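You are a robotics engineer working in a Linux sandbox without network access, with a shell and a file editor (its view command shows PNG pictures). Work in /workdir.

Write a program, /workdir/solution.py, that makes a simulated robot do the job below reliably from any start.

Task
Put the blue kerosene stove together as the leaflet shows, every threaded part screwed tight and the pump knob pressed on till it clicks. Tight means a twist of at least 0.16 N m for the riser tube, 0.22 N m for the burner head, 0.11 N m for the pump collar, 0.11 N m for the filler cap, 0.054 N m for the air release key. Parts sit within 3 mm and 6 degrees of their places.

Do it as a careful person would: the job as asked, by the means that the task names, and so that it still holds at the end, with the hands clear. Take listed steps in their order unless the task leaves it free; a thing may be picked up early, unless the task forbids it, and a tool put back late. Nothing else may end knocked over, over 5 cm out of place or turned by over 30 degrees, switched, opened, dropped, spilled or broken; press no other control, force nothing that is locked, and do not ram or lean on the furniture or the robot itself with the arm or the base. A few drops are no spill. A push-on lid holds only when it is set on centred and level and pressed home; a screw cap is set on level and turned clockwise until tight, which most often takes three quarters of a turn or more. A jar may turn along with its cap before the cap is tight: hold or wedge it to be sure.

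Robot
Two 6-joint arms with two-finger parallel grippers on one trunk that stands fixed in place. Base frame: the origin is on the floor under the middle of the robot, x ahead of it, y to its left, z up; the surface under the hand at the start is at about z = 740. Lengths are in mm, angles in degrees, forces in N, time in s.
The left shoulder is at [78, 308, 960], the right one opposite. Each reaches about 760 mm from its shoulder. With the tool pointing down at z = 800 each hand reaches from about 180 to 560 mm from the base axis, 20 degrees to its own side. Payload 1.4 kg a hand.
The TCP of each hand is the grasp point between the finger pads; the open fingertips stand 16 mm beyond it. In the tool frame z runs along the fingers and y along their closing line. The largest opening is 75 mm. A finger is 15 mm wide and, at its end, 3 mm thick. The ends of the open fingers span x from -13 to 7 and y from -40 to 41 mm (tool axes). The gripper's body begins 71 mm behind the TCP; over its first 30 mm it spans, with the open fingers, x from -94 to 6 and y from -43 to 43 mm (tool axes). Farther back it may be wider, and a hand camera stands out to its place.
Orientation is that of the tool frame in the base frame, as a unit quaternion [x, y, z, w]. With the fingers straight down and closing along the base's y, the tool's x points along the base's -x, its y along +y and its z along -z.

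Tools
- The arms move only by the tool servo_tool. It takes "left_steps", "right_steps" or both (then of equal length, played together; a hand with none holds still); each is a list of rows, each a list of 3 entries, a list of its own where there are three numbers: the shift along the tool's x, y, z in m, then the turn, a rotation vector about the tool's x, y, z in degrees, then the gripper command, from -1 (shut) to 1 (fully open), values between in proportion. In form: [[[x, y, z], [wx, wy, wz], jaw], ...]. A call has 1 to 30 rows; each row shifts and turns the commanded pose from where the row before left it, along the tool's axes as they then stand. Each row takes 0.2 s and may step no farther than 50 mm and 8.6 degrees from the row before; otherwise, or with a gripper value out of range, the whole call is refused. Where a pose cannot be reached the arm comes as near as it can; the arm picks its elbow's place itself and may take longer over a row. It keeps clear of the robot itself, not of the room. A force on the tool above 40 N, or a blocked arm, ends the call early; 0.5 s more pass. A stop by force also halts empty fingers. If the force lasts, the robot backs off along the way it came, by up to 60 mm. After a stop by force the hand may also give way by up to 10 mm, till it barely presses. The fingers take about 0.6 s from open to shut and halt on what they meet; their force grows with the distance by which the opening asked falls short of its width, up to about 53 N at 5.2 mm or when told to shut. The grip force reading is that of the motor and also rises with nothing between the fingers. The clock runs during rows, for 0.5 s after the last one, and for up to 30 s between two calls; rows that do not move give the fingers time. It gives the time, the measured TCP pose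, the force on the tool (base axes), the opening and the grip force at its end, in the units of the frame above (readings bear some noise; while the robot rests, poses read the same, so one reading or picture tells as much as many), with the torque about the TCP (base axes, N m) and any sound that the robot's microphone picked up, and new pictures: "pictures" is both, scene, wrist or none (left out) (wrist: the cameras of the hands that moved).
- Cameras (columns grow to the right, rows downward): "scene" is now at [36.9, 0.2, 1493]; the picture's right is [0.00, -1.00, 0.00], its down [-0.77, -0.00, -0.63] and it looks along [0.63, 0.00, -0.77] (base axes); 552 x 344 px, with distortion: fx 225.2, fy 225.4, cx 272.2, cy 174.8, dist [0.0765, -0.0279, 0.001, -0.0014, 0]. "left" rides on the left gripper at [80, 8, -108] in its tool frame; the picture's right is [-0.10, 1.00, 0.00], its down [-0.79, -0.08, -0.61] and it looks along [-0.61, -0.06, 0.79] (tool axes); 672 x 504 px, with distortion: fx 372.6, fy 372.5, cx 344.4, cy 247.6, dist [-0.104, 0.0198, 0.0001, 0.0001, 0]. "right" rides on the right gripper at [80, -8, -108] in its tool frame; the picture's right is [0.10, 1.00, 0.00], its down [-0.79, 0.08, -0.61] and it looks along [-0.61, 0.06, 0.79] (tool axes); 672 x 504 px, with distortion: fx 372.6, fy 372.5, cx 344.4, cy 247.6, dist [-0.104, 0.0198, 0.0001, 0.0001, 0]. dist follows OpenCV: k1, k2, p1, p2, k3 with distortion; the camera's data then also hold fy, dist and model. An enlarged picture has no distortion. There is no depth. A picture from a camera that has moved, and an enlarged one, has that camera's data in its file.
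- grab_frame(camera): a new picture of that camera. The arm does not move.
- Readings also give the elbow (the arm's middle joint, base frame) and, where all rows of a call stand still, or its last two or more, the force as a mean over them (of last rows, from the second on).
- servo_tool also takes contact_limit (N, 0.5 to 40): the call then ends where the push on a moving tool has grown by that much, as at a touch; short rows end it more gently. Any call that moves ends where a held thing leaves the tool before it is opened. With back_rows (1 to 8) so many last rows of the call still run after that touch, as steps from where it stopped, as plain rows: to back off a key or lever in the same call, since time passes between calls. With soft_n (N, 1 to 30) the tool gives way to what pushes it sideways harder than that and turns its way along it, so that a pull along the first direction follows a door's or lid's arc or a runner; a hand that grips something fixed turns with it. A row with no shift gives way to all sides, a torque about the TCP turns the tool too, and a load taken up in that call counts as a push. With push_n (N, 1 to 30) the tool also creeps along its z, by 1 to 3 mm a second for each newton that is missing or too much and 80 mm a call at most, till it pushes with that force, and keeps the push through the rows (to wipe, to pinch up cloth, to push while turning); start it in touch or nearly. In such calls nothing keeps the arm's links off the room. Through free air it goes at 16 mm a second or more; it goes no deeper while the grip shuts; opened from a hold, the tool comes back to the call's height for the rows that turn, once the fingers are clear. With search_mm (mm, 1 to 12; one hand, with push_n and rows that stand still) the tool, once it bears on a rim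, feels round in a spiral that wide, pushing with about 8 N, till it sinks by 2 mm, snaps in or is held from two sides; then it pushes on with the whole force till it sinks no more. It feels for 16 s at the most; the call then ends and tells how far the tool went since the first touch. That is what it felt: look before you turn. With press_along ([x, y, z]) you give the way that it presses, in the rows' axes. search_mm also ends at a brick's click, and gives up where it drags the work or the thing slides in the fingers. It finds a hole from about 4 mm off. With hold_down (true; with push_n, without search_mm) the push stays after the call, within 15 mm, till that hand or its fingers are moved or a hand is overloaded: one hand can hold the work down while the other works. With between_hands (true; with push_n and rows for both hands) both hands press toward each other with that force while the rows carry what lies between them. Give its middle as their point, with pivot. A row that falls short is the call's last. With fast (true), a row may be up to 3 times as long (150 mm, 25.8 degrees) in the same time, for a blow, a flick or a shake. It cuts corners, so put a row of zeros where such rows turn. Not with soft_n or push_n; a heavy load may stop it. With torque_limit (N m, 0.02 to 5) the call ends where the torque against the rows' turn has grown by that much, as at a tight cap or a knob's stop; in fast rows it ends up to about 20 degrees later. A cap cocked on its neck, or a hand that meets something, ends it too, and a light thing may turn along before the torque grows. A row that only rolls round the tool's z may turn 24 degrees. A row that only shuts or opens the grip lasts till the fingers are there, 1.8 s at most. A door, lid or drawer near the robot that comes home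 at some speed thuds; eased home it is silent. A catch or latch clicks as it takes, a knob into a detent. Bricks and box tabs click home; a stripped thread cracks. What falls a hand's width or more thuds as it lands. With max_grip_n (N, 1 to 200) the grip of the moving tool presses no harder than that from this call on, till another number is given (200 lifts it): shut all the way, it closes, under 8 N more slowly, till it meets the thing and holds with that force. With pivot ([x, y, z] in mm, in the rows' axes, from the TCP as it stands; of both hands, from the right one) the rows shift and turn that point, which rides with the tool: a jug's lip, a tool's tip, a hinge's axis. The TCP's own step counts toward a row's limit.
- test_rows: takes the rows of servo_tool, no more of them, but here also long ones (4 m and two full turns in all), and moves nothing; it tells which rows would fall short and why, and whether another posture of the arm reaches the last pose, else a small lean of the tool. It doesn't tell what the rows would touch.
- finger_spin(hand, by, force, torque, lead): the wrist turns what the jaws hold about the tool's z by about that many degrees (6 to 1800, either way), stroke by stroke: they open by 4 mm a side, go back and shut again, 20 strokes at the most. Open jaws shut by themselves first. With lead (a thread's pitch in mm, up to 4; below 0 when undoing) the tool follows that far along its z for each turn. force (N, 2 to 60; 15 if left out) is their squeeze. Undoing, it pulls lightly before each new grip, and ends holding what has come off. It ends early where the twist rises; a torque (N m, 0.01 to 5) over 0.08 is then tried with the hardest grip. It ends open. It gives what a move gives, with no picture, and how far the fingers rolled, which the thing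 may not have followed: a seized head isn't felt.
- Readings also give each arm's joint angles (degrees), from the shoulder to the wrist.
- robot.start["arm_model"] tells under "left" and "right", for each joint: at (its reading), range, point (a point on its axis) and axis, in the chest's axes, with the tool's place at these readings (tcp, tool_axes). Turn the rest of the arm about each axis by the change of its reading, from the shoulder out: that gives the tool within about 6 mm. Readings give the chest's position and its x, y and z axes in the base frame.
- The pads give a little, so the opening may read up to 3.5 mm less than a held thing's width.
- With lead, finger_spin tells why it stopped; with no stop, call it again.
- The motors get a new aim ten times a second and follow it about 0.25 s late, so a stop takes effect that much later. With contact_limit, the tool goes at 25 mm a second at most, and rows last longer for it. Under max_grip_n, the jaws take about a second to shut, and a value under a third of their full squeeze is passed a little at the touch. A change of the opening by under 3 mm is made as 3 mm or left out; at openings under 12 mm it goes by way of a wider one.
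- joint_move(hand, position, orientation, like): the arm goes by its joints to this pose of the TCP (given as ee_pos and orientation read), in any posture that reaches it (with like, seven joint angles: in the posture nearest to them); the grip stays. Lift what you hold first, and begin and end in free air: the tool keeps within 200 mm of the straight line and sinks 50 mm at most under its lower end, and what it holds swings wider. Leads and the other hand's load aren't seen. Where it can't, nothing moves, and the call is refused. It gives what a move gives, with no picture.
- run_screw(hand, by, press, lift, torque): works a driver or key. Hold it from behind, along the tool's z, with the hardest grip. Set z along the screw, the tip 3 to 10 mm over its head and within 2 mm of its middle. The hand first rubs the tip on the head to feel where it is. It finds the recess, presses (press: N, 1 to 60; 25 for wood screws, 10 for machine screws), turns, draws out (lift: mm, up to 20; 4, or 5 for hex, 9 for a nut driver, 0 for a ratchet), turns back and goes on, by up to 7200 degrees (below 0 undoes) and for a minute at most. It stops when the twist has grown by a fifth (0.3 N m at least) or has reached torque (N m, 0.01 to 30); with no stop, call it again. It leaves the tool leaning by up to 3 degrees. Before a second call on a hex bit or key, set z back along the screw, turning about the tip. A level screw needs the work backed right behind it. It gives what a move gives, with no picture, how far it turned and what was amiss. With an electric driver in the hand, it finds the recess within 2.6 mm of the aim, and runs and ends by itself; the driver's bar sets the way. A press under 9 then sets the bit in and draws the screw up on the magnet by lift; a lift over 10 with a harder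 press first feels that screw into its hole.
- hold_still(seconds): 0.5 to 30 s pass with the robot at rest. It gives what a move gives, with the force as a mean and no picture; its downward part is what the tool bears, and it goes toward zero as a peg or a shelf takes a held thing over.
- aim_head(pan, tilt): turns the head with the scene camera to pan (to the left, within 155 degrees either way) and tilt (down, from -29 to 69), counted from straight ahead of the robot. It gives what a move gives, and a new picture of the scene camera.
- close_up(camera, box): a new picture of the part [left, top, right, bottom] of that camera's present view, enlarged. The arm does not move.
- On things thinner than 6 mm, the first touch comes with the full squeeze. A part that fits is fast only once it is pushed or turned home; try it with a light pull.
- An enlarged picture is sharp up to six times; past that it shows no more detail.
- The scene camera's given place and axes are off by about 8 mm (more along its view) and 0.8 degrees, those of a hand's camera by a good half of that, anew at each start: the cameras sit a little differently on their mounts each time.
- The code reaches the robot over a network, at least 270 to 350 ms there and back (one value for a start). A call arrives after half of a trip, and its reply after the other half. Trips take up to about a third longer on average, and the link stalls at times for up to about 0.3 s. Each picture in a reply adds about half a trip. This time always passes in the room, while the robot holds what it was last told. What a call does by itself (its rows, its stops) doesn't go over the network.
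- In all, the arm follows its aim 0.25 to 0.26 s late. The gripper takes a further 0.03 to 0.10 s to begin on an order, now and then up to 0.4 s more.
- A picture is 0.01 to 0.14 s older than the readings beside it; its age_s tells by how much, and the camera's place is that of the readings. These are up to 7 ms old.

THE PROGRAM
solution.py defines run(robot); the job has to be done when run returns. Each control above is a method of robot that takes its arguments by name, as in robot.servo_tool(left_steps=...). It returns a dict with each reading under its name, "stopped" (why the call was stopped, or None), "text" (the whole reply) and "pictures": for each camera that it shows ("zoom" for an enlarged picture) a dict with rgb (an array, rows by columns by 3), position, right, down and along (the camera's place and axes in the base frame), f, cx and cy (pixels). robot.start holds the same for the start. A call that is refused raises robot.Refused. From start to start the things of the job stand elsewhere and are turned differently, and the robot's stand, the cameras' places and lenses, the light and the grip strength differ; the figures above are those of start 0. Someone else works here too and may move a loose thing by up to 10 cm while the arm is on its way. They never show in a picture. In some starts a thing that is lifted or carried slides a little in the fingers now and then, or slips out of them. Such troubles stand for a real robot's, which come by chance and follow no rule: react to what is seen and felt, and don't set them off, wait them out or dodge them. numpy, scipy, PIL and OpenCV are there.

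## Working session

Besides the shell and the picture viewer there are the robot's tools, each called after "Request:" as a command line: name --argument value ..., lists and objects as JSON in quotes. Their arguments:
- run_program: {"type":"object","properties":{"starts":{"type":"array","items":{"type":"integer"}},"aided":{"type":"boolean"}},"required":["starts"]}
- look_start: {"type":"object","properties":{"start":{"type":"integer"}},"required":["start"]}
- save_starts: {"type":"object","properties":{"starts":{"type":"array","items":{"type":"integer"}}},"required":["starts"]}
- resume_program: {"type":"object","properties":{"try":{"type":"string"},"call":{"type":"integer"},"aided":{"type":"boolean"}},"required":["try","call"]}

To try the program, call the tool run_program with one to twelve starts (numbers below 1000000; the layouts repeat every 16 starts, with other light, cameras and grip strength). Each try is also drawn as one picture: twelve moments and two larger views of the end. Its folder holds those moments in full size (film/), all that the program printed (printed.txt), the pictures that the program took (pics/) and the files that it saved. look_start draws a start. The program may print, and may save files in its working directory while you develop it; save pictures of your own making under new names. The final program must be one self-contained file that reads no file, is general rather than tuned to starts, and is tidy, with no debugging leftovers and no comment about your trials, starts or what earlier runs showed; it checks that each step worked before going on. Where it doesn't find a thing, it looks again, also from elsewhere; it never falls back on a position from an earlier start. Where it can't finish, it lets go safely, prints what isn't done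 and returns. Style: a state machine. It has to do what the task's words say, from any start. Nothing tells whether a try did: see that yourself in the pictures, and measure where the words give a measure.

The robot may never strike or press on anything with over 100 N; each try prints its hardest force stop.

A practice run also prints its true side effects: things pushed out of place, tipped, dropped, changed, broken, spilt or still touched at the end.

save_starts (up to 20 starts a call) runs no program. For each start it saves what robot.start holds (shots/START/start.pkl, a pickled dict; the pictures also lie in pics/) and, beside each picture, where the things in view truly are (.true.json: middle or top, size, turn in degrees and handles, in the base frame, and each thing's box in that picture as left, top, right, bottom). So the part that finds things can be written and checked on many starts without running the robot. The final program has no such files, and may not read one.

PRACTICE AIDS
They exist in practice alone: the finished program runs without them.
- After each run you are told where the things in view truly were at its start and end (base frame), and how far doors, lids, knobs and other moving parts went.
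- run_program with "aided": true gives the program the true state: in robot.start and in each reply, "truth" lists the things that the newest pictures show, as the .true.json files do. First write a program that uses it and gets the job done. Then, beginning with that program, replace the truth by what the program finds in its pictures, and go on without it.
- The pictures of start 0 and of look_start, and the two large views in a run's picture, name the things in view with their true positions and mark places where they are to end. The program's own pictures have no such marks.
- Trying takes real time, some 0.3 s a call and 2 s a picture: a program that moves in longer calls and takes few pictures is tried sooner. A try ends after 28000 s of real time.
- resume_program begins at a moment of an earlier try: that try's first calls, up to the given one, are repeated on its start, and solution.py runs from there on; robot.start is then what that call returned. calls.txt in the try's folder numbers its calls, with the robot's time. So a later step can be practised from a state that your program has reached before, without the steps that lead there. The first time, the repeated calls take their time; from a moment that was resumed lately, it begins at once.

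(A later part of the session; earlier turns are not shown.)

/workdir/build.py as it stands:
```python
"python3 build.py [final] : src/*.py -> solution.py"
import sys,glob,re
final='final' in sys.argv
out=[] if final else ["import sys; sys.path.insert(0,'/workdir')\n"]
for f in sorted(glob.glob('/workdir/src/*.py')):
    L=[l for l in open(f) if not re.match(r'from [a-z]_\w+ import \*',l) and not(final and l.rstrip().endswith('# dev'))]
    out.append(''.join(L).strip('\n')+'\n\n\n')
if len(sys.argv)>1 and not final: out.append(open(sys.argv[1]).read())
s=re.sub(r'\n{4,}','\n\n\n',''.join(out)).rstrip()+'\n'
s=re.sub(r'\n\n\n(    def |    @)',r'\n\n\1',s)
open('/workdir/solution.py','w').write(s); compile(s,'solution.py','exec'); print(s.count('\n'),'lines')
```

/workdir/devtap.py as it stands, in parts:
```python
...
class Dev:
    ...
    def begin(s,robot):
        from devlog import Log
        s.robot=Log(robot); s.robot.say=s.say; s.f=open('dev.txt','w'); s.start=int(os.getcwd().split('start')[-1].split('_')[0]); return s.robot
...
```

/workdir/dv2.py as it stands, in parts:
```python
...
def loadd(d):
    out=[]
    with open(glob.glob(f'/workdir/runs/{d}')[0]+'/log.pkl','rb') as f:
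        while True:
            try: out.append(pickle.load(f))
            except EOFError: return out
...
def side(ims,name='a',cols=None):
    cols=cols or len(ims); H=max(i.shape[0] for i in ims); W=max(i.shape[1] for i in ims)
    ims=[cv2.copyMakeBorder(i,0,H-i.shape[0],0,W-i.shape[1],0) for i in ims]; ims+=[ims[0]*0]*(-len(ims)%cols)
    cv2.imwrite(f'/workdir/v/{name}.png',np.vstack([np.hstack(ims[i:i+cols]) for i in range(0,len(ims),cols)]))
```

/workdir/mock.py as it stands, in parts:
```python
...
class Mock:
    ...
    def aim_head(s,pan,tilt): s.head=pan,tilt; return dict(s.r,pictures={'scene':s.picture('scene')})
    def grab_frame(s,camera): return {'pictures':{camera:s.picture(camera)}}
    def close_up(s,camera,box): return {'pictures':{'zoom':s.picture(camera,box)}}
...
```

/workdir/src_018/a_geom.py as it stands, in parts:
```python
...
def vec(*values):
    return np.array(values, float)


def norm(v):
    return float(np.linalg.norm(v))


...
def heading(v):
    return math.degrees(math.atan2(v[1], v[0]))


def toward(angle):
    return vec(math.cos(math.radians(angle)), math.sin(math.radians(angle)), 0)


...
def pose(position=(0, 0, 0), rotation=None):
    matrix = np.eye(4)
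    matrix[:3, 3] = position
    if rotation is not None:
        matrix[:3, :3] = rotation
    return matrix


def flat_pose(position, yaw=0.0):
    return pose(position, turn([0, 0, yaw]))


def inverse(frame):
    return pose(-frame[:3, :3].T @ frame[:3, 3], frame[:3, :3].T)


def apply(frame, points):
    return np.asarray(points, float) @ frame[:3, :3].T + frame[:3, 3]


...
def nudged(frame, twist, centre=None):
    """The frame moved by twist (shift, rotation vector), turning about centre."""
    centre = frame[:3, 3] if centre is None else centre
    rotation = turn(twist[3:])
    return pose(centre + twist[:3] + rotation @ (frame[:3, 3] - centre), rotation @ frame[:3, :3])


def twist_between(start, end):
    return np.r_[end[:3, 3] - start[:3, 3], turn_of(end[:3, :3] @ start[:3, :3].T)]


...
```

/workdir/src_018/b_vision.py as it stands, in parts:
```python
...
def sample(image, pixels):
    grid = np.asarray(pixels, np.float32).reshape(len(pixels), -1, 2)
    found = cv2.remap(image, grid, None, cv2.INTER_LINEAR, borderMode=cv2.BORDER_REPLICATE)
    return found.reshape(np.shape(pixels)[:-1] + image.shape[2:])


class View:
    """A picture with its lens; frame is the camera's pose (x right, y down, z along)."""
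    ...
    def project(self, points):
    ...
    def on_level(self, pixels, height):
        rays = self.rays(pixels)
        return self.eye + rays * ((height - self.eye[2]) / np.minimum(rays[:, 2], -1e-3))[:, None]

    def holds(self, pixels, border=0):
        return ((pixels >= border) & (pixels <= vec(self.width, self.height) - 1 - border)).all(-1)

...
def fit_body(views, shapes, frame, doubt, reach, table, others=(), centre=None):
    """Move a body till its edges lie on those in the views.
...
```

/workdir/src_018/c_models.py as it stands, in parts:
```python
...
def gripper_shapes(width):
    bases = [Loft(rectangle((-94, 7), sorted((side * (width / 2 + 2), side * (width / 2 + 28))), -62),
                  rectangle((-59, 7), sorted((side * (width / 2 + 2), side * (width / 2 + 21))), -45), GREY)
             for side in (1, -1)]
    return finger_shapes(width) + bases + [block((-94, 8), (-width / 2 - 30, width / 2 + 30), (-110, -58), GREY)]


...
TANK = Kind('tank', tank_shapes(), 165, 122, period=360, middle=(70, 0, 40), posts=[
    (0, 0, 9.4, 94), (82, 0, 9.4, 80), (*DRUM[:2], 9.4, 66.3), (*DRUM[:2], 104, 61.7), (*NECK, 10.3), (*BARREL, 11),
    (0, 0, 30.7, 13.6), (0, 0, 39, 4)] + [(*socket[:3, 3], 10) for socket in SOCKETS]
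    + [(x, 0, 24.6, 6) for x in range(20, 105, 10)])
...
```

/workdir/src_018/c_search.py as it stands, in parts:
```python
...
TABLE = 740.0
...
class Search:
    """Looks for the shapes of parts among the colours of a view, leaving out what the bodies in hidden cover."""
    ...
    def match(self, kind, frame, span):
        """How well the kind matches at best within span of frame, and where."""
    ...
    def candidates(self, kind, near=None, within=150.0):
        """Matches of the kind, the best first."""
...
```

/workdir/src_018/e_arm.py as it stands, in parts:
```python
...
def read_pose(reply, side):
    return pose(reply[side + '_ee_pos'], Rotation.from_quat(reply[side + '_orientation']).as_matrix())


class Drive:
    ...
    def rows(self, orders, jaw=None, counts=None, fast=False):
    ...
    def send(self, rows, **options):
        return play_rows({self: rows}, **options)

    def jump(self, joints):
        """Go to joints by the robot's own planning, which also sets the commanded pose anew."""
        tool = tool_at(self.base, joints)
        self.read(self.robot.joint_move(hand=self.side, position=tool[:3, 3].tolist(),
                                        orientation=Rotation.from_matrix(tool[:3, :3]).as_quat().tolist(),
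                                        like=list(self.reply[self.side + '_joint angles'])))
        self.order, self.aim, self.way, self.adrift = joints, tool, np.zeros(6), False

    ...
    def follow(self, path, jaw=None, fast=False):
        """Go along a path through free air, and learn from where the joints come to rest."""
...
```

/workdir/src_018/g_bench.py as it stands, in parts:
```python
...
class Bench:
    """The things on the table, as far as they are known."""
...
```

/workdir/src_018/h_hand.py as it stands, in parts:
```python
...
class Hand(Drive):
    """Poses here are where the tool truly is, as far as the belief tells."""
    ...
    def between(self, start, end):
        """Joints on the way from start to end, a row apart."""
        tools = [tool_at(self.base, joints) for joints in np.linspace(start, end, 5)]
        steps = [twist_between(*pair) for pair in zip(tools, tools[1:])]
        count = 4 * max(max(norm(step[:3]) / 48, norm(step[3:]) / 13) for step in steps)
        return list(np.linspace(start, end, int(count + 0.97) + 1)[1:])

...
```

View /workdir/runs/019_start305/film.png

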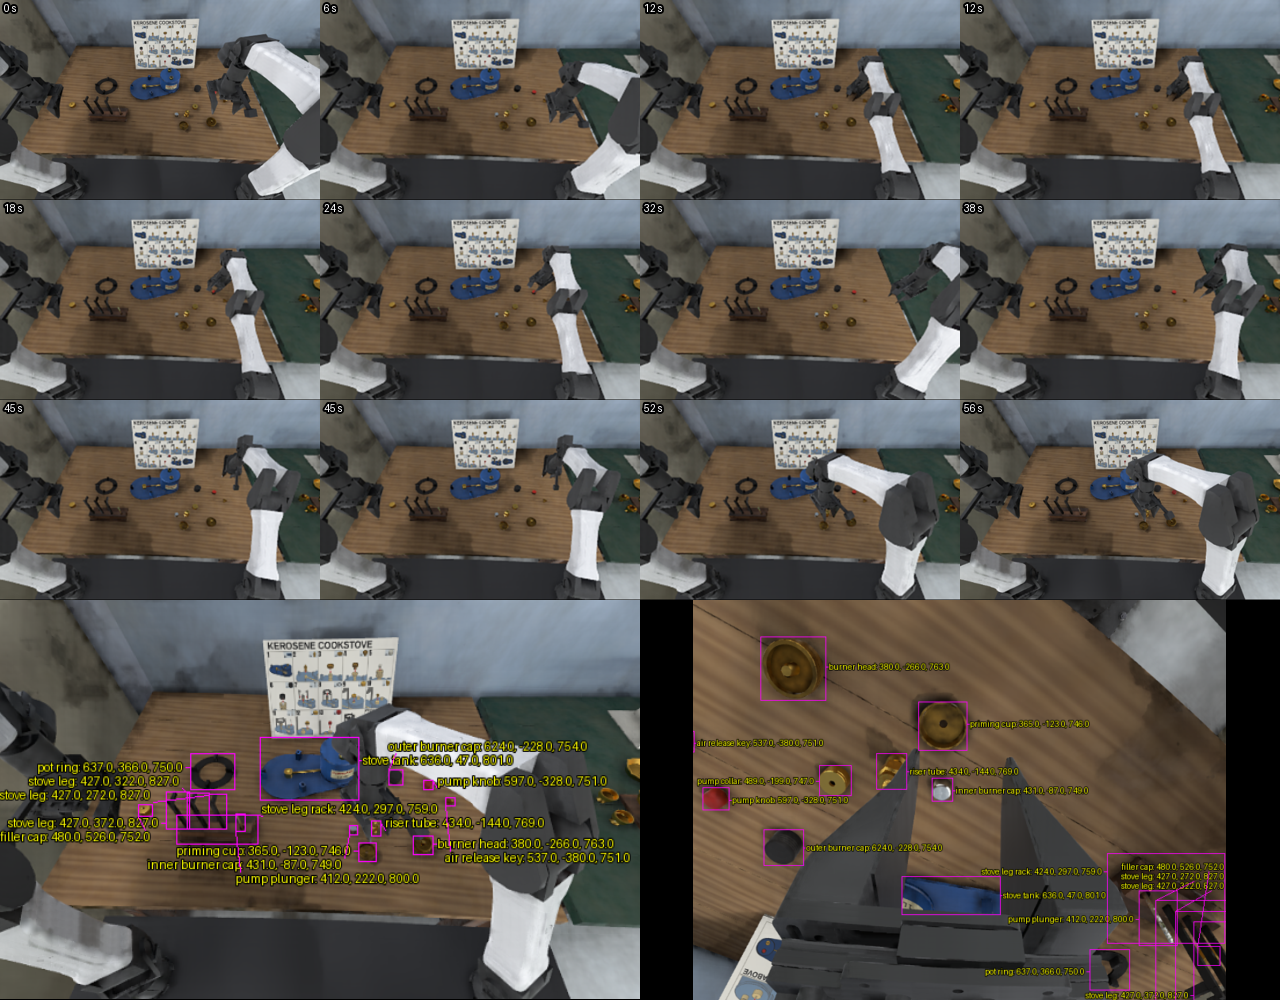

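```bash
cd /workdir && cat > /tmp/k5.py <<'E'
import sys; sys.path[:0]=['/workdir','/workdir/src']
from dv2 import *
np.set_printoptions(precision=1,suppress=True,linewidth=200)
sift=cv2.SIFT_create(contrastThreshold=0.005)
def rel(a,b):
    m=np.zeros((504,672),np.uint8); m[:185]=255; m[:330,480:]=255;  m[:280,:150]=255
    cl=cv2.createCLAHE(3,(4,4))
    ka,da=sift.detectAndCompute(cl.apply(cv2.cvtColor(a.rgb,cv2.COLOR_RGB2GRAY)),m); kb,db=sift.detectAndCompute(cl.apply(cv2.cvtColor(b.rgb,cv2.COLOR_RGB2GRAY)),m)
    M=[x for x,y in cv2.BFMatcher().knnMatch(da,db,k=2) if x.distance<.8*y.distance]
    if len(M)<6: return None
    P=a.on_level(np.array([ka[x.queryIdx].pt for x in M]),742); q=np.array([kb[x.trainIdx].pt for x in M])
    K=np.array([[b.focal[0],0,b.centre[0]],[0,b.focal[1],b.centre[1]],[0,0,1]])
    T=inverse(a.frame); r=cv2.Rodrigues(T[:3,:3])[0]
    ok,r,t,inl=cv2.solvePnPRansac(P,q,K,b.lens,r,T[:3,3].copy().reshape(3,1),True,reprojectionError=2)
    if not ok: return None
    return twist_between(a.frame,inverse(pose(t.ravel(),cv2.Rodrigues(r)[0]))),len(inl)
if __name__=='__main__':
  for run in ('019_start305','019_start312'):
    P=[p for n,k,r in loadd(run) for p in r.get('pictures',{}).values() if n=='grab_frame']
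    for i in range(0,len(P),4):
        V=[View(rgb(p)) for p in P[i:i+4]]
        print(run,i//4)
        for v,p in zip(V[1:],P[i+1:i+4]):
            r=rel(V[0],v)
            if r and (norm(r[0])>1.5): print('   seen',r[0],r[1],'told',twist_between(V[0].told,v.told),p['age_s'])
E
python3 /tmp/k5.py
```

```text
019_start305 0
   seen [21.1 33.1 57.9 -6.4  7.9 -3.3] 9 told [0. 0. 0. 0. 0. 0.] 0.047
   seen [10.3 40.9 68.9 -7.8  7.2 -4.3] 9 told [ 0.   0.  -0.1  0.   0.   0. ] 0.044
   seen [  9.4 -11.9   8.2   2.3   2.4   0. ] 7 told [-0.1  0.  -0.1  0.   0.   0. ] 0.042
019_start305 1
019_start305 2
   seen [-2.1  0.1 -2.1 -0.1 -0.8  0.1] 5 told [-0.1  0.   0.1  0.   0.  -0. ] 0.043
019_start305 3
   seen [-6.4  4.6 -5.1 -1.3 -1.9 -0.1] 7 told [ 0.   0.   0.1  0.  -0.  -0. ] 0.052
019_start305 4
019_start305 5
019_start305 6
019_start305 7
   seen [ 5.3  1.4  2.  -0.3  0.9  0.2] 23 told [-0.1  0.   0.  -0.   0.  -0. ] 0.023
   seen [ 2.7  2.   2.1 -0.4  0.6 -0.1] 18 told [-0.1  0.   0.   0.   0.  -0. ] 0.047
   seen [-50.8 -38.5 -33.4   7.5 -10.4   0.5] 13 told [-0.1  0.   0.  -0.   0.  -0. ] 0.024
019_start312 0
   seen [17.5  4.1 10.8 -0.5  3.7 -0.3] 7 told [-0.1  0.   0.  -0.   0.   0. ] 0.045
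   seen [13.9 -0.7  3.3  0.1  2.2  0.7] 7 told [-0.1  0.   0.  -0.   0.   0. ] 0.019
   seen [ -9.5  -2.7 -15.3   0.7  -3.1   0.6] 6 told [-0.1  0.   0.  -0.   0.   0. ] 0.045
019_start312 1
019_start312 2
019_start312 3
019_start312 4
019_start312 5
019_start312 6
   seen [ -38.5   25.4 -158.4   -3.   -25.4   -1.9] 6 told [-0.1  0.   0.  -0.   0.  -0. ] 0.038
   seen [ 19.1 -25.5 -96.4  -0.2 -10.1   3.6] 5 told [-0.1  0.   0.1 -0.  -0.  -0. ] 0.045
019_start312 7
   seen [ 3.4  1.1  2.7 -0.3  0.8  0. ] 20 told [ 0.   0.   0.1 -0.   0.  -0. ] 0.022
   seen [-2.  -1.  -0.6  0.2 -0.4  0.1] 20 told [ 0.   0.   0.1 -0.   0.  -0. ] 0.022
   seen [13.2  6.3  8.8 -1.4  3.  -0. ] 15 told [-0.1  0.   0.1 -0.   0.  -0. ] 0.019
```

```bash
cd /workdir && cat > xp3.py <<'E'
def run(robot):
    robot=DEV.begin(robot); bench=Bench(robot); side='right' if DEV.start%2==0 else 'left'; hand=Hand(robot,side,bench)
    hand.jump(hand.parking)
    t=[t for t in robot.start['truth'] if t['name']=='stove tank'][0]
    az=heading(vec(*t['centre'])-hand.base)
    mid=vec(az,20,80,60,0,0)
    hand.follow(hand.between(hand.joints,mid)+[mid],40,fast=True)
    robot.aim_head(pan=0,tilt=45)
    for i,(sh,el,wp) in enumerate(((38,70,62),(45,55,70),(50,45,75),(53,38,72),(56,32,70),(59,26,72),(38,70,62),(40,40,70),(30,35,75))):
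        end=vec(az,sh,el,wp,0,0); hand.follow(hand.between(hand.joints,end)+[end],40)
        for n in range(4):
            robot.grab_frame(camera=side)
            if n in(0,3) and i in (4,5): robot.close_up(camera='scene',box=[140,40,416,212])
        hand.send(hand.rows([hand.order]))
        DEV.say(i,hand.joints)
E
python3 build.py xp3.py
```

```text
2383 lines
```

Request:
run_program --starts '[312,305]' --aided true

```text
start 312: the program ran to its end; ended at 53 s after 61 calls; force stops 0; side effects: none; picture: runs/020_start312/film.png
truly, at the start (base frame, mm): stove tank middle [553.0, 38.0, 801.0], turned -85.0 degrees; priming cup middle [481.0, -222.0, 746.0], turned -82.0 degrees; inner burner cap middle [647.0, -211.0, 749.0], turned -77.0 degrees; outer burner cap middle [553.0, -233.0, 754.0], turned -101.0 degrees; stove leg middle [447.0, 422.0, 827.0], turned 165.0 degrees; stove leg middle [435.0, 374.0, 827.0], turned 165.0 degrees; stove leg middle [422.0, 325.0, 827.0], turned 165.0 degrees; pot ring middle [620.0, 336.0, 750.0], turned -72.0 degrees; pump plunger middle [395.0, 281.0, 800.0], turned -105.0 degrees; riser tube middle [407.0, -160.0, 769.0], turned -84.0 degrees; burner head middle [409.0, -226.0, 763.0], turned -79.0 degrees; pump collar middle [514.0, -306.0, 747.0], turned -63.0 degrees; pump knob middle [658.0, -344.0, 751.0], turned -116.0 degrees; filler cap middle [550.0, 473.0, 752.0], turned -99.0 degrees; air release key middle [591.0, -301.0, 751.0], turned -67.0 degrees; stove leg rack middle [426.0, 350.0, 759.0], turned -105.0 degrees
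truly, at the end (base frame, mm): stove tank middle [553.0, 38.0, 801.0], turned -85.0 degrees; priming cup middle [481.0, -222.0, 746.0], turned -82.0 degrees; inner burner cap middle [647.0, -211.0, 749.0], turned -77.0 degrees; outer burner cap middle [553.0, -233.0, 754.0], turned -101.0 degrees; stove leg middle [447.0, 422.0, 827.0], turned 165.0 degrees; stove leg middle [435.0, 374.0, 827.0], turned 165.0 degrees; stove leg middle [422.0, 325.0, 827.0], turned 165.0 degrees; pot ring middle [620.0, 336.0, 750.0], turned -72.0 degrees; pump plunger middle [395.0, 281.0, 800.0], turned -105.0 degrees; riser tube middle [407.0, -160.0, 769.0], turned -84.0 degrees; burner head middle [409.0, -226.0, 763.0], turned -79.0 degrees; pump collar middle [514.0, -306.0, 747.0], turned -63.0 degrees; pump knob middle [658.0, -344.0, 751.0], turned -116.0 degrees; filler cap middle [550.0, 473.0, 752.0], turned -99.0 degrees; air release key middle [591.0, -301.0, 751.0], turned -67.0 degrees; stove leg rack middle [426.0, 350.0, 759.0], turned -105.0 degrees

start 305: the program ran to its end; ended at 59 s after 61 calls; force stops 0; side effects: none; picture: runs/020_start305/film.png
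truly, at the start (base frame, mm): stove tank middle [636.0, 47.0, 801.0], turned -81.0 degrees; priming cup middle [365.0, -123.0, 746.0], turned -126.0 degrees; inner burner cap middle [431.0, -87.0, 749.0], turned -101.0 degrees; outer burner cap middle [624.0, -228.0, 754.0], turned -97.0 degrees; stove leg middle [427.0, 372.0, 827.0], turned 180.0 degrees; stove leg middle [427.0, 322.0, 827.0], turned 180.0 degrees; stove leg middle [427.0, 272.0, 827.0], turned 180.0 degrees; pot ring middle [637.0, 366.0, 750.0], turned -90.0 degrees; pump plunger middle [412.0, 222.0, 800.0], turned -90.0 degrees; riser tube middle [434.0, -144.0, 769.0], turned -106.0 degrees; burner head middle [380.0, -266.0, 763.0], turned -121.0 degrees; pump collar middle [489.0, -199.0, 747.0], turned -122.0 degrees; pump knob middle [597.0, -328.0, 751.0], turned -73.0 degrees; filler cap middle [480.0, 526.0, 752.0], turned -79.0 degrees; air release key middle [537.0, -380.0, 751.0], turned -123.0 degrees; stove leg rack middle [424.0, 297.0, 759.0], turned -90.0 degrees
truly, at the end (base frame, mm): stove tank middle [636.0, 47.0, 801.0], turned -81.0 degrees; priming cup middle [365.0, -123.0, 746.0], turned -126.0 degrees; inner burner cap middle [431.0, -87.0, 749.0], turned -101.0 degrees; outer burner cap middle [624.0, -228.0, 754.0], turned -97.0 degrees; stove leg middle [427.0, 372.0, 827.0], turned 180.0 degrees; stove leg middle [427.0, 322.0, 827.0], turned 180.0 degrees; stove leg middle [427.0, 272.0, 827.0], turned 180.0 degrees; pot ring middle [637.0, 366.0, 750.0], turned -90.0 degrees; pump plunger middle [412.0, 222.0, 800.0], turned -90.0 degrees; riser tube middle [434.0, -144.0, 769.0], turned -106.0 degrees; burner head middle [380.0, -266.0, 763.0],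 turned -121.0 degrees; pump collar middle [489.0, -199.0, 747.0], turned -122.0 degrees; pump knob middle [597.0, -328.0, 751.0], turned -73.0 degrees; filler cap middle [480.0, 526.0, 752.0], turned -79.0 degrees; air release key middle [537.0, -380.0, 751.0], turned -123.0 degrees; stove leg rack middle [424.0, 297.0, 759.0], turned -90.0 degrees
```

```bash
cd /workdir && cat > /tmp/k6.py <<'E'
import sys; sys.path[:0]=['/workdir','/workdir/src']
from dv2 import *
np.set_printoptions(precision=1,suppress=True,linewidth=200)
for run in ('020_start312','020_start305'):
    L=loadd(run); t=[t for t in L[0][2]['truth'] if t['name']=='stove tank'][0]
    true=flat_pose(vec(*t['centre'][:2],740)-68.3*toward(t['yaw']),t['yaw'])
    i=0
    for n,k,r in L:
        if n=='servo_tool':
            s='right' if 'right_steps' in k else 'left'; print(r['time_s'],r[s+'_joint angles'])
        if n=='grab_frame':
            v=View(rgb(list(r['pictures'].values())[0])); g=[(gripper_shapes(40),v.told@inverse(inverse(read_pose(L[0][2],s))@View(rgb(L[0][2]['pictures'][s])).told))]
            m=Search(v,g).candidates(TANK)
            if not m: print('  none'); continue
            f=fit_body([v],TANK.shapes,m[0][1],[15,15,15,4,4,4],25,TABLE-60,g,apply(m[0][1],TANK.middle))
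            cam=true@inverse(f.frame)@v.told
            print('    ',twist_between(v.told,cam),round(f.support,2))
E
python3 /tmp/k6.py
```

```text
4.9 [34.8, 19.8, 0.0, 79.9, 60.3, 89.9, 0.0]
8.3 [34.2, 38.7, 0.0, 70.4, 61.8, 90.0, 0.1]
     [ 175.9  483.2  -24.3   -8.2    1.9 -100.8] 0.32
     [ 182.4  473.8  -14.4   -6.2    4.5 -102.2] 0.4
     [158.4 492.3 -29.2  -6.8  -2.3 -99.9] 0.35
     [155.8 494.3 -34.   -7.1  -3.3 -99.7] 0.35
11.5 [34.2, 38.7, 0.0, 70.3, 61.8, 90.0, 0.1]
12.9 [34.4, 44.9, 0.0, 53.8, 70.5, 90.0, -0.2]
     [11.4 -6.4  2.3 -2.7  3.7 -0.2] 0.99
     [11.4 -6.4  2.3 -2.7  3.7 -0.2] 0.99
     [11.3 -6.4  2.4 -2.7  3.7 -0.2] 0.99
     [11.3 -6.4  2.3 -2.7  3.7 -0.1] 0.99
16.1 [34.4, 45.0, 0.0, 53.8, 70.5, 90.1, -0.2]
17.6 [34.5, 50.4, 0.0, 43.6, 75.5, 89.8, 0.0]
     [10.8 -7.6  2.  -3.   3.6 -0.1] 0.99
     [10.7 -7.7  1.9 -3.   3.6 -0.1] 0.99
     [10.7 -7.7  1.9 -3.   3.6 -0.1] 0.99
     [10.7 -7.7  2.  -3.   3.6 -0.1] 0.99
20.8 [34.5, 50.4, 0.0, 43.6, 75.5, 89.8, 0.0]
22.5 [34.2, 52.5, 0.0, 38.5, 71.3, 90.2, 0.2]
     [ 8.1 -6.9  0.6 -2.8  3.8  0.2] 1.0
     [ 8.1 -7.   0.6 -2.8  3.8  0.2] 1.0
     [ 8.  -7.   0.6 -2.8  3.8  0.2] 1.0
     [ 8.  -7.   0.6 -2.8  3.8  0.2] 1.0
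25.8 [34.2, 52.5, 0.0, 38.5, 71.3, 90.2, 0.2]
27.2 [34.4, 55.3, 0.0, 34.1, 69.5, 89.9, 0.1]
     [ 7.5 -9.1 -0.7 -3.   3.7 -0.2] 1.0
     [ 7.4 -9.2 -0.7 -3.   3.7 -0.2] 1.0
     [ 7.4 -9.1 -0.7 -3.   3.7 -0.2] 1.0
     [ 7.4 -9.1 -0.7 -3.   3.7 -0.2] 1.0
31.5 [34.5, 55.4, 0.0, 34.0, 69.4, 89.9, 0.1]
32.9 [34.2, 60.2, 0.0, 23.1, 72.2, 90.2, -0.2]
     [  53.  -158.1   27.7   -0.7   12.7   11.7] 0.3
     [  0.5 -11.4  -4.4  -2.7   3.9   0.1] 1.0
     [  0.5 -11.4  -4.3  -2.7   3.9   0.1] 0.99
     [  0.5 -11.4  -4.2  -2.7   3.9   0.1] 0.98
37.2 [34.2, 60.8, 0.0, 27.0, 72.9, 90.2, -0.2]
39.1 [34.5, 39.2, 0.0, 69.7, 63.7, 89.8, 0.1]
     [ 343.6  372.     2.1  -11.7    1.6 -166.1] 0.3
     [ 224.5 -230.5    7.7   -1.8    0.9   75.4] 0.45
     [390.  228.9  43.5 -13.3  -1.  161. ] 0.46
     [126.9 484.7  34.3   2.8   8.6 -89.4] 0.43
42.3 [34.5, 38.4, 0.0, 70.3, 62.8, 89.8, 0.1]
44.4 [34.1, 40.0, 0.0, 39.0, 70.3, 90.3, -0.4]
     [ 7.6 -4.8 -1.  -2.9  3.8  0.1] 1.0
     [ 7.6 -4.9 -0.9 -2.8  3.8  0.1] 1.0
     [ 7.6 -4.8 -0.8 -2.9  3.8  0.1] 1.0
     [ 7.6 -4.8 -1.  -2.9  3.8  0.1] 1.0
47.5 [34.1, 40.0, 0.0, 39.0, 70.3, 90.3, -0.4]
49.6 [34.4, 28.1, 0.0, 35.8, 74.1, 89.9, 0.1]
  none
  none
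  none
  none
52.8 [34.4, 28.1, 0.0, 35.7, 74.1, 89.9, 0.1]
4.7 [24.1, 20.5, 0.0, 79.2, 60.2, 89.0, 0.4]
8.3 [23.7, 38.5, 0.0, 69.7, 62.8, 90.4, -0.3]
     [ 351.9 -438.4   -1.3    3.2    6.   113.6] 0.22
     [ 347.2 -448.3   -7.     5.     4.5  111.8] 0.23
     [ 340.7 -439.8    0.7    1.9    5.3  111.6] 0.23
     [ 326.2 -441.7   -4.3    2.5    5.   108.2] 0.21
12.0 [23.7, 38.6, 0.0, 69.6, 62.8, 90.4, -0.3]
13.5 [23.6, 44.6, 0.0, 54.7, 70.2, 90.2, -0.1]
     [-8.9 -5.1  1.8 -0.1 -1.   2. ] 0.98
     [-8.9 -5.1  1.8 -0.1 -1.   2. ] 0.98
     [-8.8 -5.3  1.5 -0.1 -1.   2.1] 0.98
     [-8.8 -5.2  1.6 -0.1 -1.   2. ] 0.98
17.1 [23.6, 44.6, 0.0, 54.7, 70.2, 90.2, 0.0]
18.6 [23.8, 49.6, 0.0, 45.3, 74.8, 90.2, 0.1]
     [-7.5 -3.6  2.7 -0.2 -0.8  2.1] 0.95
     [-7.3 -3.5  2.9 -0.2 -0.7  2.1] 0.95
     [-7.3 -3.5  2.6 -0.2 -0.8  2.1] 0.95
     [-7.4 -3.5  2.5 -0.2 -0.8  2.1] 0.95
22.3 [23.8, 49.7, 0.0, 45.2, 74.8, 90.2, 0.1]
24.1 [23.6, 53.0, 0.0, 37.5, 71.7, 90.2, -0.1]
     [-8.8 -4.9  1.5 -0.7 -0.6  2.1] 0.97
     [-8.9 -4.9  1.5 -0.7 -0.6  2.1] 0.97
     [-9.2 -5.1  1.2 -0.7 -0.7  2.1] 0.97
     [-9.1 -5.1  1.5 -0.7 -0.6  2.1] 0.98
27.9 [23.6, 53.0, 0.0, 37.5, 71.7, 90.2, -0.1]
29.4 [23.8, 55.2, 0.0, 33.7, 69.4, 90.2, 0.0]
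     [-8.7 -3.6  1.5 -0.7 -0.5  2.2] 0.99
     [-8.9 -3.8  1.2 -0.7 -0.5  2.3] 0.99
     [-8.9 -3.8  1.2 -0.7 -0.5  2.3] 0.99
     [-8.9 -3.8  1.1 -0.7 -0.5  2.3] 0.99
34.5 [23.8, 55.3, 0.0, 33.5, 69.3, 90.2, 0.0]
36.0 [23.6, 58.5, 0.0, 26.9, 71.0, 90.1, 0.0]
     [-9.1 -5.6  1.2 -0.8 -0.5  2. ] 0.99
     [-9.  -5.7  1.2 -0.8 -0.6  2. ] 0.99
     [-9.  -5.6  1.2 -0.8 -0.5  2. ] 0.99
     [-9.  -5.8  1.3 -0.8 -0.5  2. ] 0.99
40.8 [23.5, 58.6, 0.0, 26.9, 71.0, 90.1, 0.0]
43.0 [23.7, 38.4, 0.0, 70.5, 62.2, 90.1, 0.1]
     [ 213.9 -484.3  -40.1   -2.2  -11.9  111.1] 0.3
     [ 219.7 -486.1  -35.8    0.1  -10.   110.6] 0.27
     [ 234.5 -480.2  -31.5    1.9   -7.8  111.7] 0.24
     [ 240.1 -488.9  -26.5    2.8   -7.   111.9] 0.3
46.6 [23.7, 38.4, 0.0, 70.6, 62.2, 90.1, 0.1]
48.7 [23.7, 40.5, 0.0, 39.6, 70.2, 90.1, -0.2]
     [-8.6 -2.6  0.5 -1.3 -0.4  2.2] 1.0
     [-8.2 -1.9  0.7 -1.4 -0.4  2.1] 1.0
     [-8.2 -1.9  0.8 -1.4 -0.3  2.1] 1.0
     [-8.  -1.4  0.7 -1.4 -0.3  2.1] 1.0
52.5 [23.7, 40.5, 0.0, 39.5, 70.2, 90.1, -0.2]
54.8 [23.6, 29.1, 0.0, 33.7, 75.7, 90.1, -0.1]
     [612.3 150.8 -16.   -3.4  -5.3 -99.4] 0.49
     [612.7 149.5 -18.   -3.6  -5.3 -99.5] 0.51
     [613.  148.9 -16.   -3.4  -5.1 -99.5] 0.52
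     [ 546.7 -461.    11.6    8.1    8.8 -176.5] 0.51
58.4 [23.7, 29.0, 0.0, 33.7, 75.7, 90.1, 0.0]
```

```bash
cd /workdir && ls runs/019_start305/film runs/019_start305/pics | head -50 | tr '\n' ' '; cat > /tmp/k7.py <<'E'
import cv2,glob,numpy as np
for run in ('019_start305','019_start312'):
    F=sorted(glob.glob(f'/workdir/runs/{run}/film/*')); a=cv2.imread(F[0],0).astype(np.float32); print(a.shape)
    for f in F:
        b=cv2.imread(f,0).astype(np.float32)
        if b.shape!=a.shape: continue
        h,w=a.shape; s=np.s_[int(h*.1):int(h*.75),int(w*.22):int(w*.55)]
        print(f.split('/')[-1],np.round(cv2.phaseCorrelate(a[s].copy(),b[s].copy())[0],1),end='; ')
E
python3 /tmp/k7.py; cat runs/019_start305/calls.txt | sed -n 30,42p | cut -c1-200
```

```text
runs/019_start305/film: 00_0s.png 01_6s.png 02_12s.png 03_12s.png 04_18s.png 05_24s.png 06_32s.png 07_38s.png 08_45s.png 09_45s.png 10_52s.png 11_56s.png  runs/019_start305/pics: 000_left.json 000_left.png 000_right.json 000_right.png 000_scene.json 000_scene.png 003_right.json 003_right.png 004_right.json 004_right.png 006_right.json 006_right.png 007_right.json 007_right.png 011_right.json 011_right.png 012_right.json 012_right.png 013_right.json 013_right.png 014_right.json 014_right.png 019_right.json 019_right.png 020_right.json 020_right.png 021_right.json 021_right.png 022_right.json 022_right.png 027_right.json 027_right.png 028_right.json 028_right.png 029_right.json (400, 640)
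00_0s.png [0. 0.]; 01_6s.png [0.1 0. ]; 02_12s.png [0.1 0. ]; 03_12s.png [0.1 0. ]; 04_18s.png [0.1 0. ]; 05_24s.png [0.1 0. ]; 06_32s.png [0.1 0. ]; 07_38s.png [0.1 0.1]; 08_45s.png [0.1 0. ]; 09_45s.png [0.1 0. ]; 10_52s.png [0. 0.]; 11_56s.png [-0. -0.]; (400, 640)
00_0s.png [-0.  0.]; 01_5s.png [ 0. -0.]; 02_11s.png [ 0. -0.]; 03_11s.png [ 0. -0.]; 04_16s.png [-0. -0.]; 05_21s.png [-0. -0.]; 06_26s.png [-0. -0.]; 07_32s.png [ 0. -0.]; 08_37s.png [-0. -0.]; 09_37s.png [-0. -0.]; 10_44s.png [-0. -0.]; 11_47s.png [ 0. -0.]; 30 33.1 s grab_frame
31 33.7 s grab_frame
32 34.3 s grab_frame
33 35.6 s servo_tool
34 37.8 s servo_tool
35 38.1 s grab_frame
36 38.8 s grab_frame
37 39.4 s grab_frame
38 40.0 s grab_frame
39 41.4 s servo_tool
40 44.7 s servo_tool
41 45.1 s grab_frame
42 45.8 s grab_frame
```

```bash
cd /workdir && cat > /tmp/k8.py <<'E'
import sys; sys.path[:0]=['/workdir','/workdir/src']
from dv2 import *
ims=[]
for run in ('019_start305','019_start312'):
    P=[p for n,k,r in loadd(run) for p in r.get('pictures',{}).values() if n=='grab_frame']
    for i in range(0,len(P),4):
        g=[cv2.cvtColor(rgb(P[i+j])['rgb'],cv2.COLOR_RGB2GRAY) for j in (0,1,3)]
        im=cv2.resize(np.dstack(g),None,fx=.55,fy=.55,interpolation=cv2.INTER_AREA); cv2.putText(im,f'{run[-3:]} {i//4}',(5,15),0,.5,(0,255,255),1); ims.append(im)
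side(ims,'a',4)
E
python3 /tmp/k8.py
```

```text
(no output)
```

View /workdir/v/a.png

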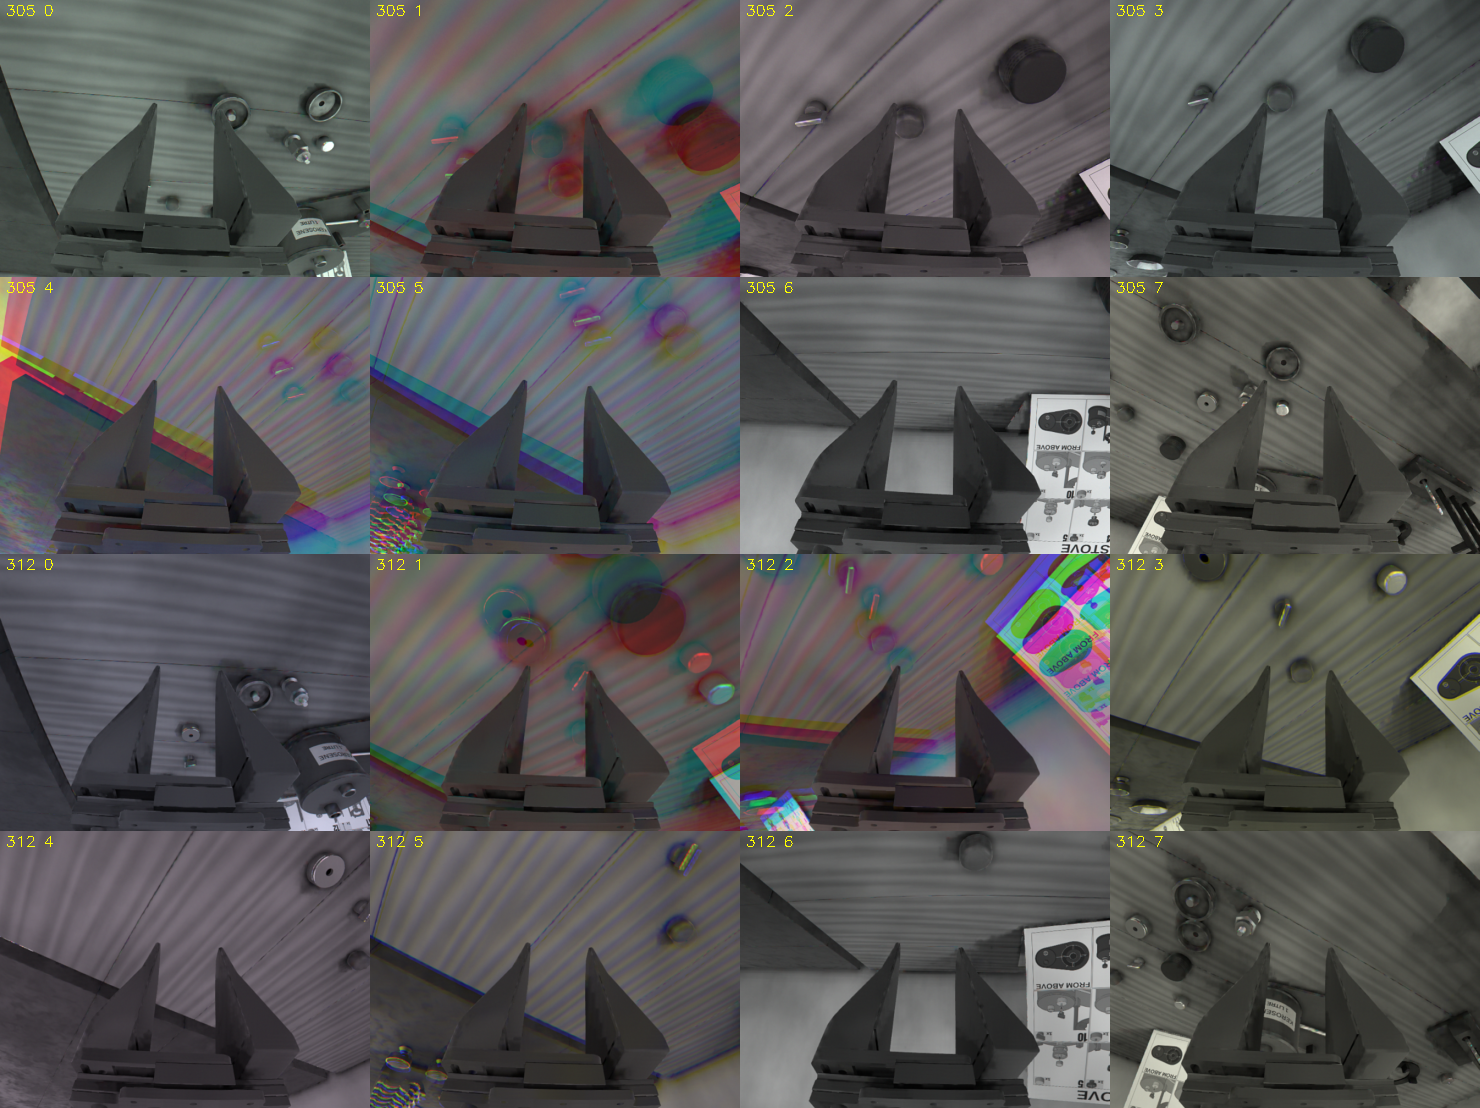

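```bash
cd /workdir && cat > /tmp/k9.py <<'E'
import sys; sys.path[:0]=['/workdir','/workdir/src']
from dv2 import *
from scipy.optimize import least_squares
np.set_printoptions(precision=1,suppress=True,linewidth=200)
def rel(a,b,tool):
    px=np.stack(np.meshgrid(np.arange(10,662,5),np.arange(10,494,5)),-1).reshape(-1,2).astype(float)
    def free(p): return ~((p[:,1]>170)&(abs(p[:,0]-330)<90+(p[:,1]-170)*.75))
    P=a.on_level(px,741); k=free(px)&(P[:,0]<740)&(P[:,0]>220); P=P[k]; px=px[k]
    G=lambda v,s:cv2.GaussianBlur(np.log(v.rgb.astype(np.float32)+5),(0,0),s)-cv2.GaussianBlur(np.log(v.rgb.astype(np.float32)+5),(0,0),s*6)
    f0=b.frame=a.frame
    def res(x,ga,gb):
        b.frame=nudged(f0,x); q=b.project(P); w=b.holds(q,3)&free(q)
        return ((sample(gb,q)-ga)*w[:,None]).ravel()/np.sqrt(w.mean())
    ga,gb=sample(G(a,5),px),G(b,5)
    best=min((least_squares(res,vec(dx,0,0,0,0,0),args=(ga,gb),diff_step=None,x_scale=[3,3,3,1,1,1],jac=lambda x,*g:np.array([(res(x+d,*g)-res(x-d,*g))/2/d.sum() for d in np.diag([.5,.5,.5,.15,.15,.15])]).T,max_nfev=25) for dx in (-50,-25,0,25,50)),key=lambda r:r.cost)
    ga,gb=sample(G(a,2),px),G(b,2)
    r=least_squares(res,best.x,args=(ga,gb),x_scale=[3,3,3,1,1,1],jac=lambda x,*g:np.array([(res(x+d,*g)-res(x-d,*g))/2/d.sum() for d in np.diag([.3,.3,.3,.1,.1,.1])]).T,max_nfev=25)
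    return r.x,round(r.cost/(.5*(ga**2).sum()),2)
for run,cases in (('019_start305',(1,4,5)),('019_start312',(1,2))):
    P=[p for n,k,r in loadd(run) for p in r.get('pictures',{}).values() if n=='grab_frame']
    for c in cases:
        V=[View(rgb(p)) for p in P[4*c:4*c+4]]
        for j in range(3):
            print(run,c,j,*rel(View(P[4*c+j]),View(P[4*c+j+1]),None),'told',twist_between(V[j].told,V[j+1].told))
E
time python3 /tmp/k9.py
```

```text
019_start305 1 0 [ 3.4  0.1  2.   0.1 -0.7  0.1] 0.06 told [-18.    0.6 -39.5   0.5   9.2  -0.1]
019_start305 1 1 [ 2.2 -1.8 19.5 -0.3 -8.5 -0. ] 0.21 told [ 0.4  0.3  1.7 -0.  -0.7  0. ]
019_start305 1 2 [ 0.   0.1  0.2  0.  -0.  -0. ] 0.03 told [ 0.   0.   0.1 -0.  -0.  -0. ]
019_start305 4 0 [-13.1   4.2 -10.2   1.5   3.4   0.3] 0.11 told [ 0.1  0.  -0.2 -0.  -0.   0. ]
019_start305 4 1 [-10.3   3.6  -9.2   1.4   3.3   0.2] 0.11 told [-0.9  0.2 -0.6  0.1  0.2 -0. ]
019_start305 4 2 [-1.   0.5 -1.2  0.2  0.4  0. ] 0.03 told [-0.6  0.3 -0.6  0.1  0.1  0. ]
019_start305 5 0 [-0.6 -0.  10.6 -1.4 -4.6 -0. ] 0.09 told [ 0.4 -0.1  0.2 -0.  -0.1  0. ]
019_start305 5 1 [ 0.3  0.1 10.3 -1.4 -4.2 -0. ] 0.08 told [ 0.1 -0.1 -0.3  0.  -0.  -0. ]
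019_start305 5 2 [ 0.8  0.2  3.7 -0.5 -1.4  0. ] 0.04 told [ 0.9 -0.1  1.3 -0.1 -0.4  0. ]
019_start312 1 0 [ 8.4  0.3 -8.7 -0.1 -0.5 -0.1] 0.07 told [ 6.7 -0.3 -6.5 -0.1 -2.1  0. ]
019_start312 1 1 [-3.3 -0.9 10.4 -0.1 -5.1  0.2] 0.09 told [ 0.1  0.   0.   0.  -0.   0. ]
019_start312 1 2 [ 0.4 -0.3  6.1  0.  -2.1 -0. ] 0.04 told [-3.5  0.5 -5.4  0.1  1.7  0. ]
019_start312 2 0 [-8.  -0.6 -9.8  0.2  2.3  0.2] 0.04 told [ 0.6 -0.2  0.7  0.  -0.3  0. ]
019_start312 2 1 [-12.8  -0.6 -15.8   0.    2.8   0.2] 0.08 told [-0.9  0.1 -1.5  0.   0.4  0. ]
019_start312 2 2 [-0.5  0.  -0.9 -0.   0.2 -0. ] 0.02 told [-0.3  0.  -0.4  0.   0.1  0. ]
real	0m55.650s
user	1m46.344s
sys	0m0.292s
```

```bash
cd /workdir && cat > /tmp/k10.py <<'E'
import sys; sys.path[:0]=['/workdir','/workdir/src']
from dv2 import *
import re
np.set_printoptions(precision=0,suppress=True,linewidth=200)
rows=[]
for d in sorted(glob.glob('/workdir/runs/018_*')):
    run=d.split('/')[-1]; J={}; last={}; hist={'left':[],'right':[]}
    for n,k,r in loadd(run):
        if 'left_joint angles' in r:
            last=r
            for s in hist: hist[s].append((r['time_s'],r[s+'_joint angles'][3]))
        if n in('grab_frame','close_up') and k['camera']!='scene':
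            s=k['camera']; p=list(r['pictures'].values())[0]
            J[p['n']]=(s,np.array(last[s+'_joint angles']),min(e for t,e in hist[s] if t>last['time_s']-4))
    cnt={'left':0,'right':0}
    for l in open(d+'/dev.txt'):
        m=re.match(r'\d+s c\d+ p(\d+) sight tank (\S+) \[(.*)\] (\S+) ',l)
        if m and int(m[1]) in J:
            s,j,mn=J[int(m[1])]; tw=np.array(m[3].split(),float); cnt[s]+=1
            if cnt[s]>2: rows.append((j[3],mn,j[1],float(m[2]),norm(tw[:3]),norm(tw[3:]),float(m[4]),run[-3:],m[1]))
rows.sort()
for r in rows:
    if r[0]<58 and (r[3]<12 or r[5]>1.2): print('el %.0f min %.0f sh %.0f reach %.0f  miss %.1f rot %.1f sup %.2f %s p%s'%r)
R=np.array([r[:7] for r in rows if r[0]>=58 and r[3]<8]); print(len(R),np.percentile(R[:,4],[50,90,99]).round(1).tolist(),np.percentile(R[:,5],[50,90,99]).round(1).tolist())
E
python3 /tmp/k10.py
```

```text
el 29 min 29 sh 64 reach 5  miss 5.2 rot 2.0 sup 0.53 314 p33
el 31 min 31 sh 58 reach 47  miss 37.6 rot 9.4 sup 0.97 305 p15
el 42 min 42 sh 66 reach 17  miss 13.7 rot 1.3 sup 0.97 305 p20
el 43 min 34 sh 66 reach 5  miss 1.7 rot 0.2 sup 0.95 305 p24
el 44 min 43 sh 66 reach 5  miss 3.2 rot 0.3 sup 0.96 305 p22
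el 46 min 46 sh 64 reach 18  miss 5.4 rot 1.4 sup 0.95 314 p16
el 48 min 48 sh 55 reach 5  miss 1.7 rot 0.6 sup 0.89 304 p33
el 48 min 36 sh 63 reach 5  miss 3.1 rot 0.3 sup 0.97 319 p19
el 48 min 36 sh 63 reach 5  miss 1.1 rot 0.1 sup 0.97 319 p21
el 48 min 46 sh 64 reach 5  miss 1.8 rot 0.3 sup 0.94 311 p22
el 48 min 48 sh 62 reach 8  miss 2.5 rot 0.3 sup 1.00 319 p17
el 48 min 48 sh 63 reach 9  miss 3.4 rot 0.6 sup 0.93 311 p18
el 50 min 45 sh 63 reach 5  miss 3.5 rot 0.3 sup 0.89 311 p20
el 51 min 51 sh 60 reach 6  miss 2.3 rot 0.3 sup 0.99 306 p17
el 52 min 52 sh 59 reach 6  miss 3.0 rot 0.4 sup 1.00 312 p17
el 53 min 53 sh 54 reach 7  miss 1.3 rot 0.3 sup 0.28 311 p23
el 54 min 54 sh 42 reach 5  miss 1.1 rot 0.4 sup 0.97 306 p38
el 54 min 54 sh 53 reach 7  miss 1.5 rot 0.4 sup 0.24 311 p19
el 55 min 55 sh 53 reach 7  miss 2.7 rot 0.7 sup 0.31 311 p21
el 58 min 58 sh 56 reach 7  miss 1.7 rot 0.3 sup 0.99 307 p17
el 58 min 58 sh 56 reach 6  miss 2.5 rot 0.2 sup 0.96 317 p17
el 58 min 58 sh 57 reach 6  miss 3.1 rot 0.4 sup 0.99 304 p16
el 58 min 58 sh 40 reach 5  miss 0.7 rot 0.5 sup 0.96 312 p33
154 [1.7, 4.9, 6.7] [0.4, 0.7, 1.5]
```

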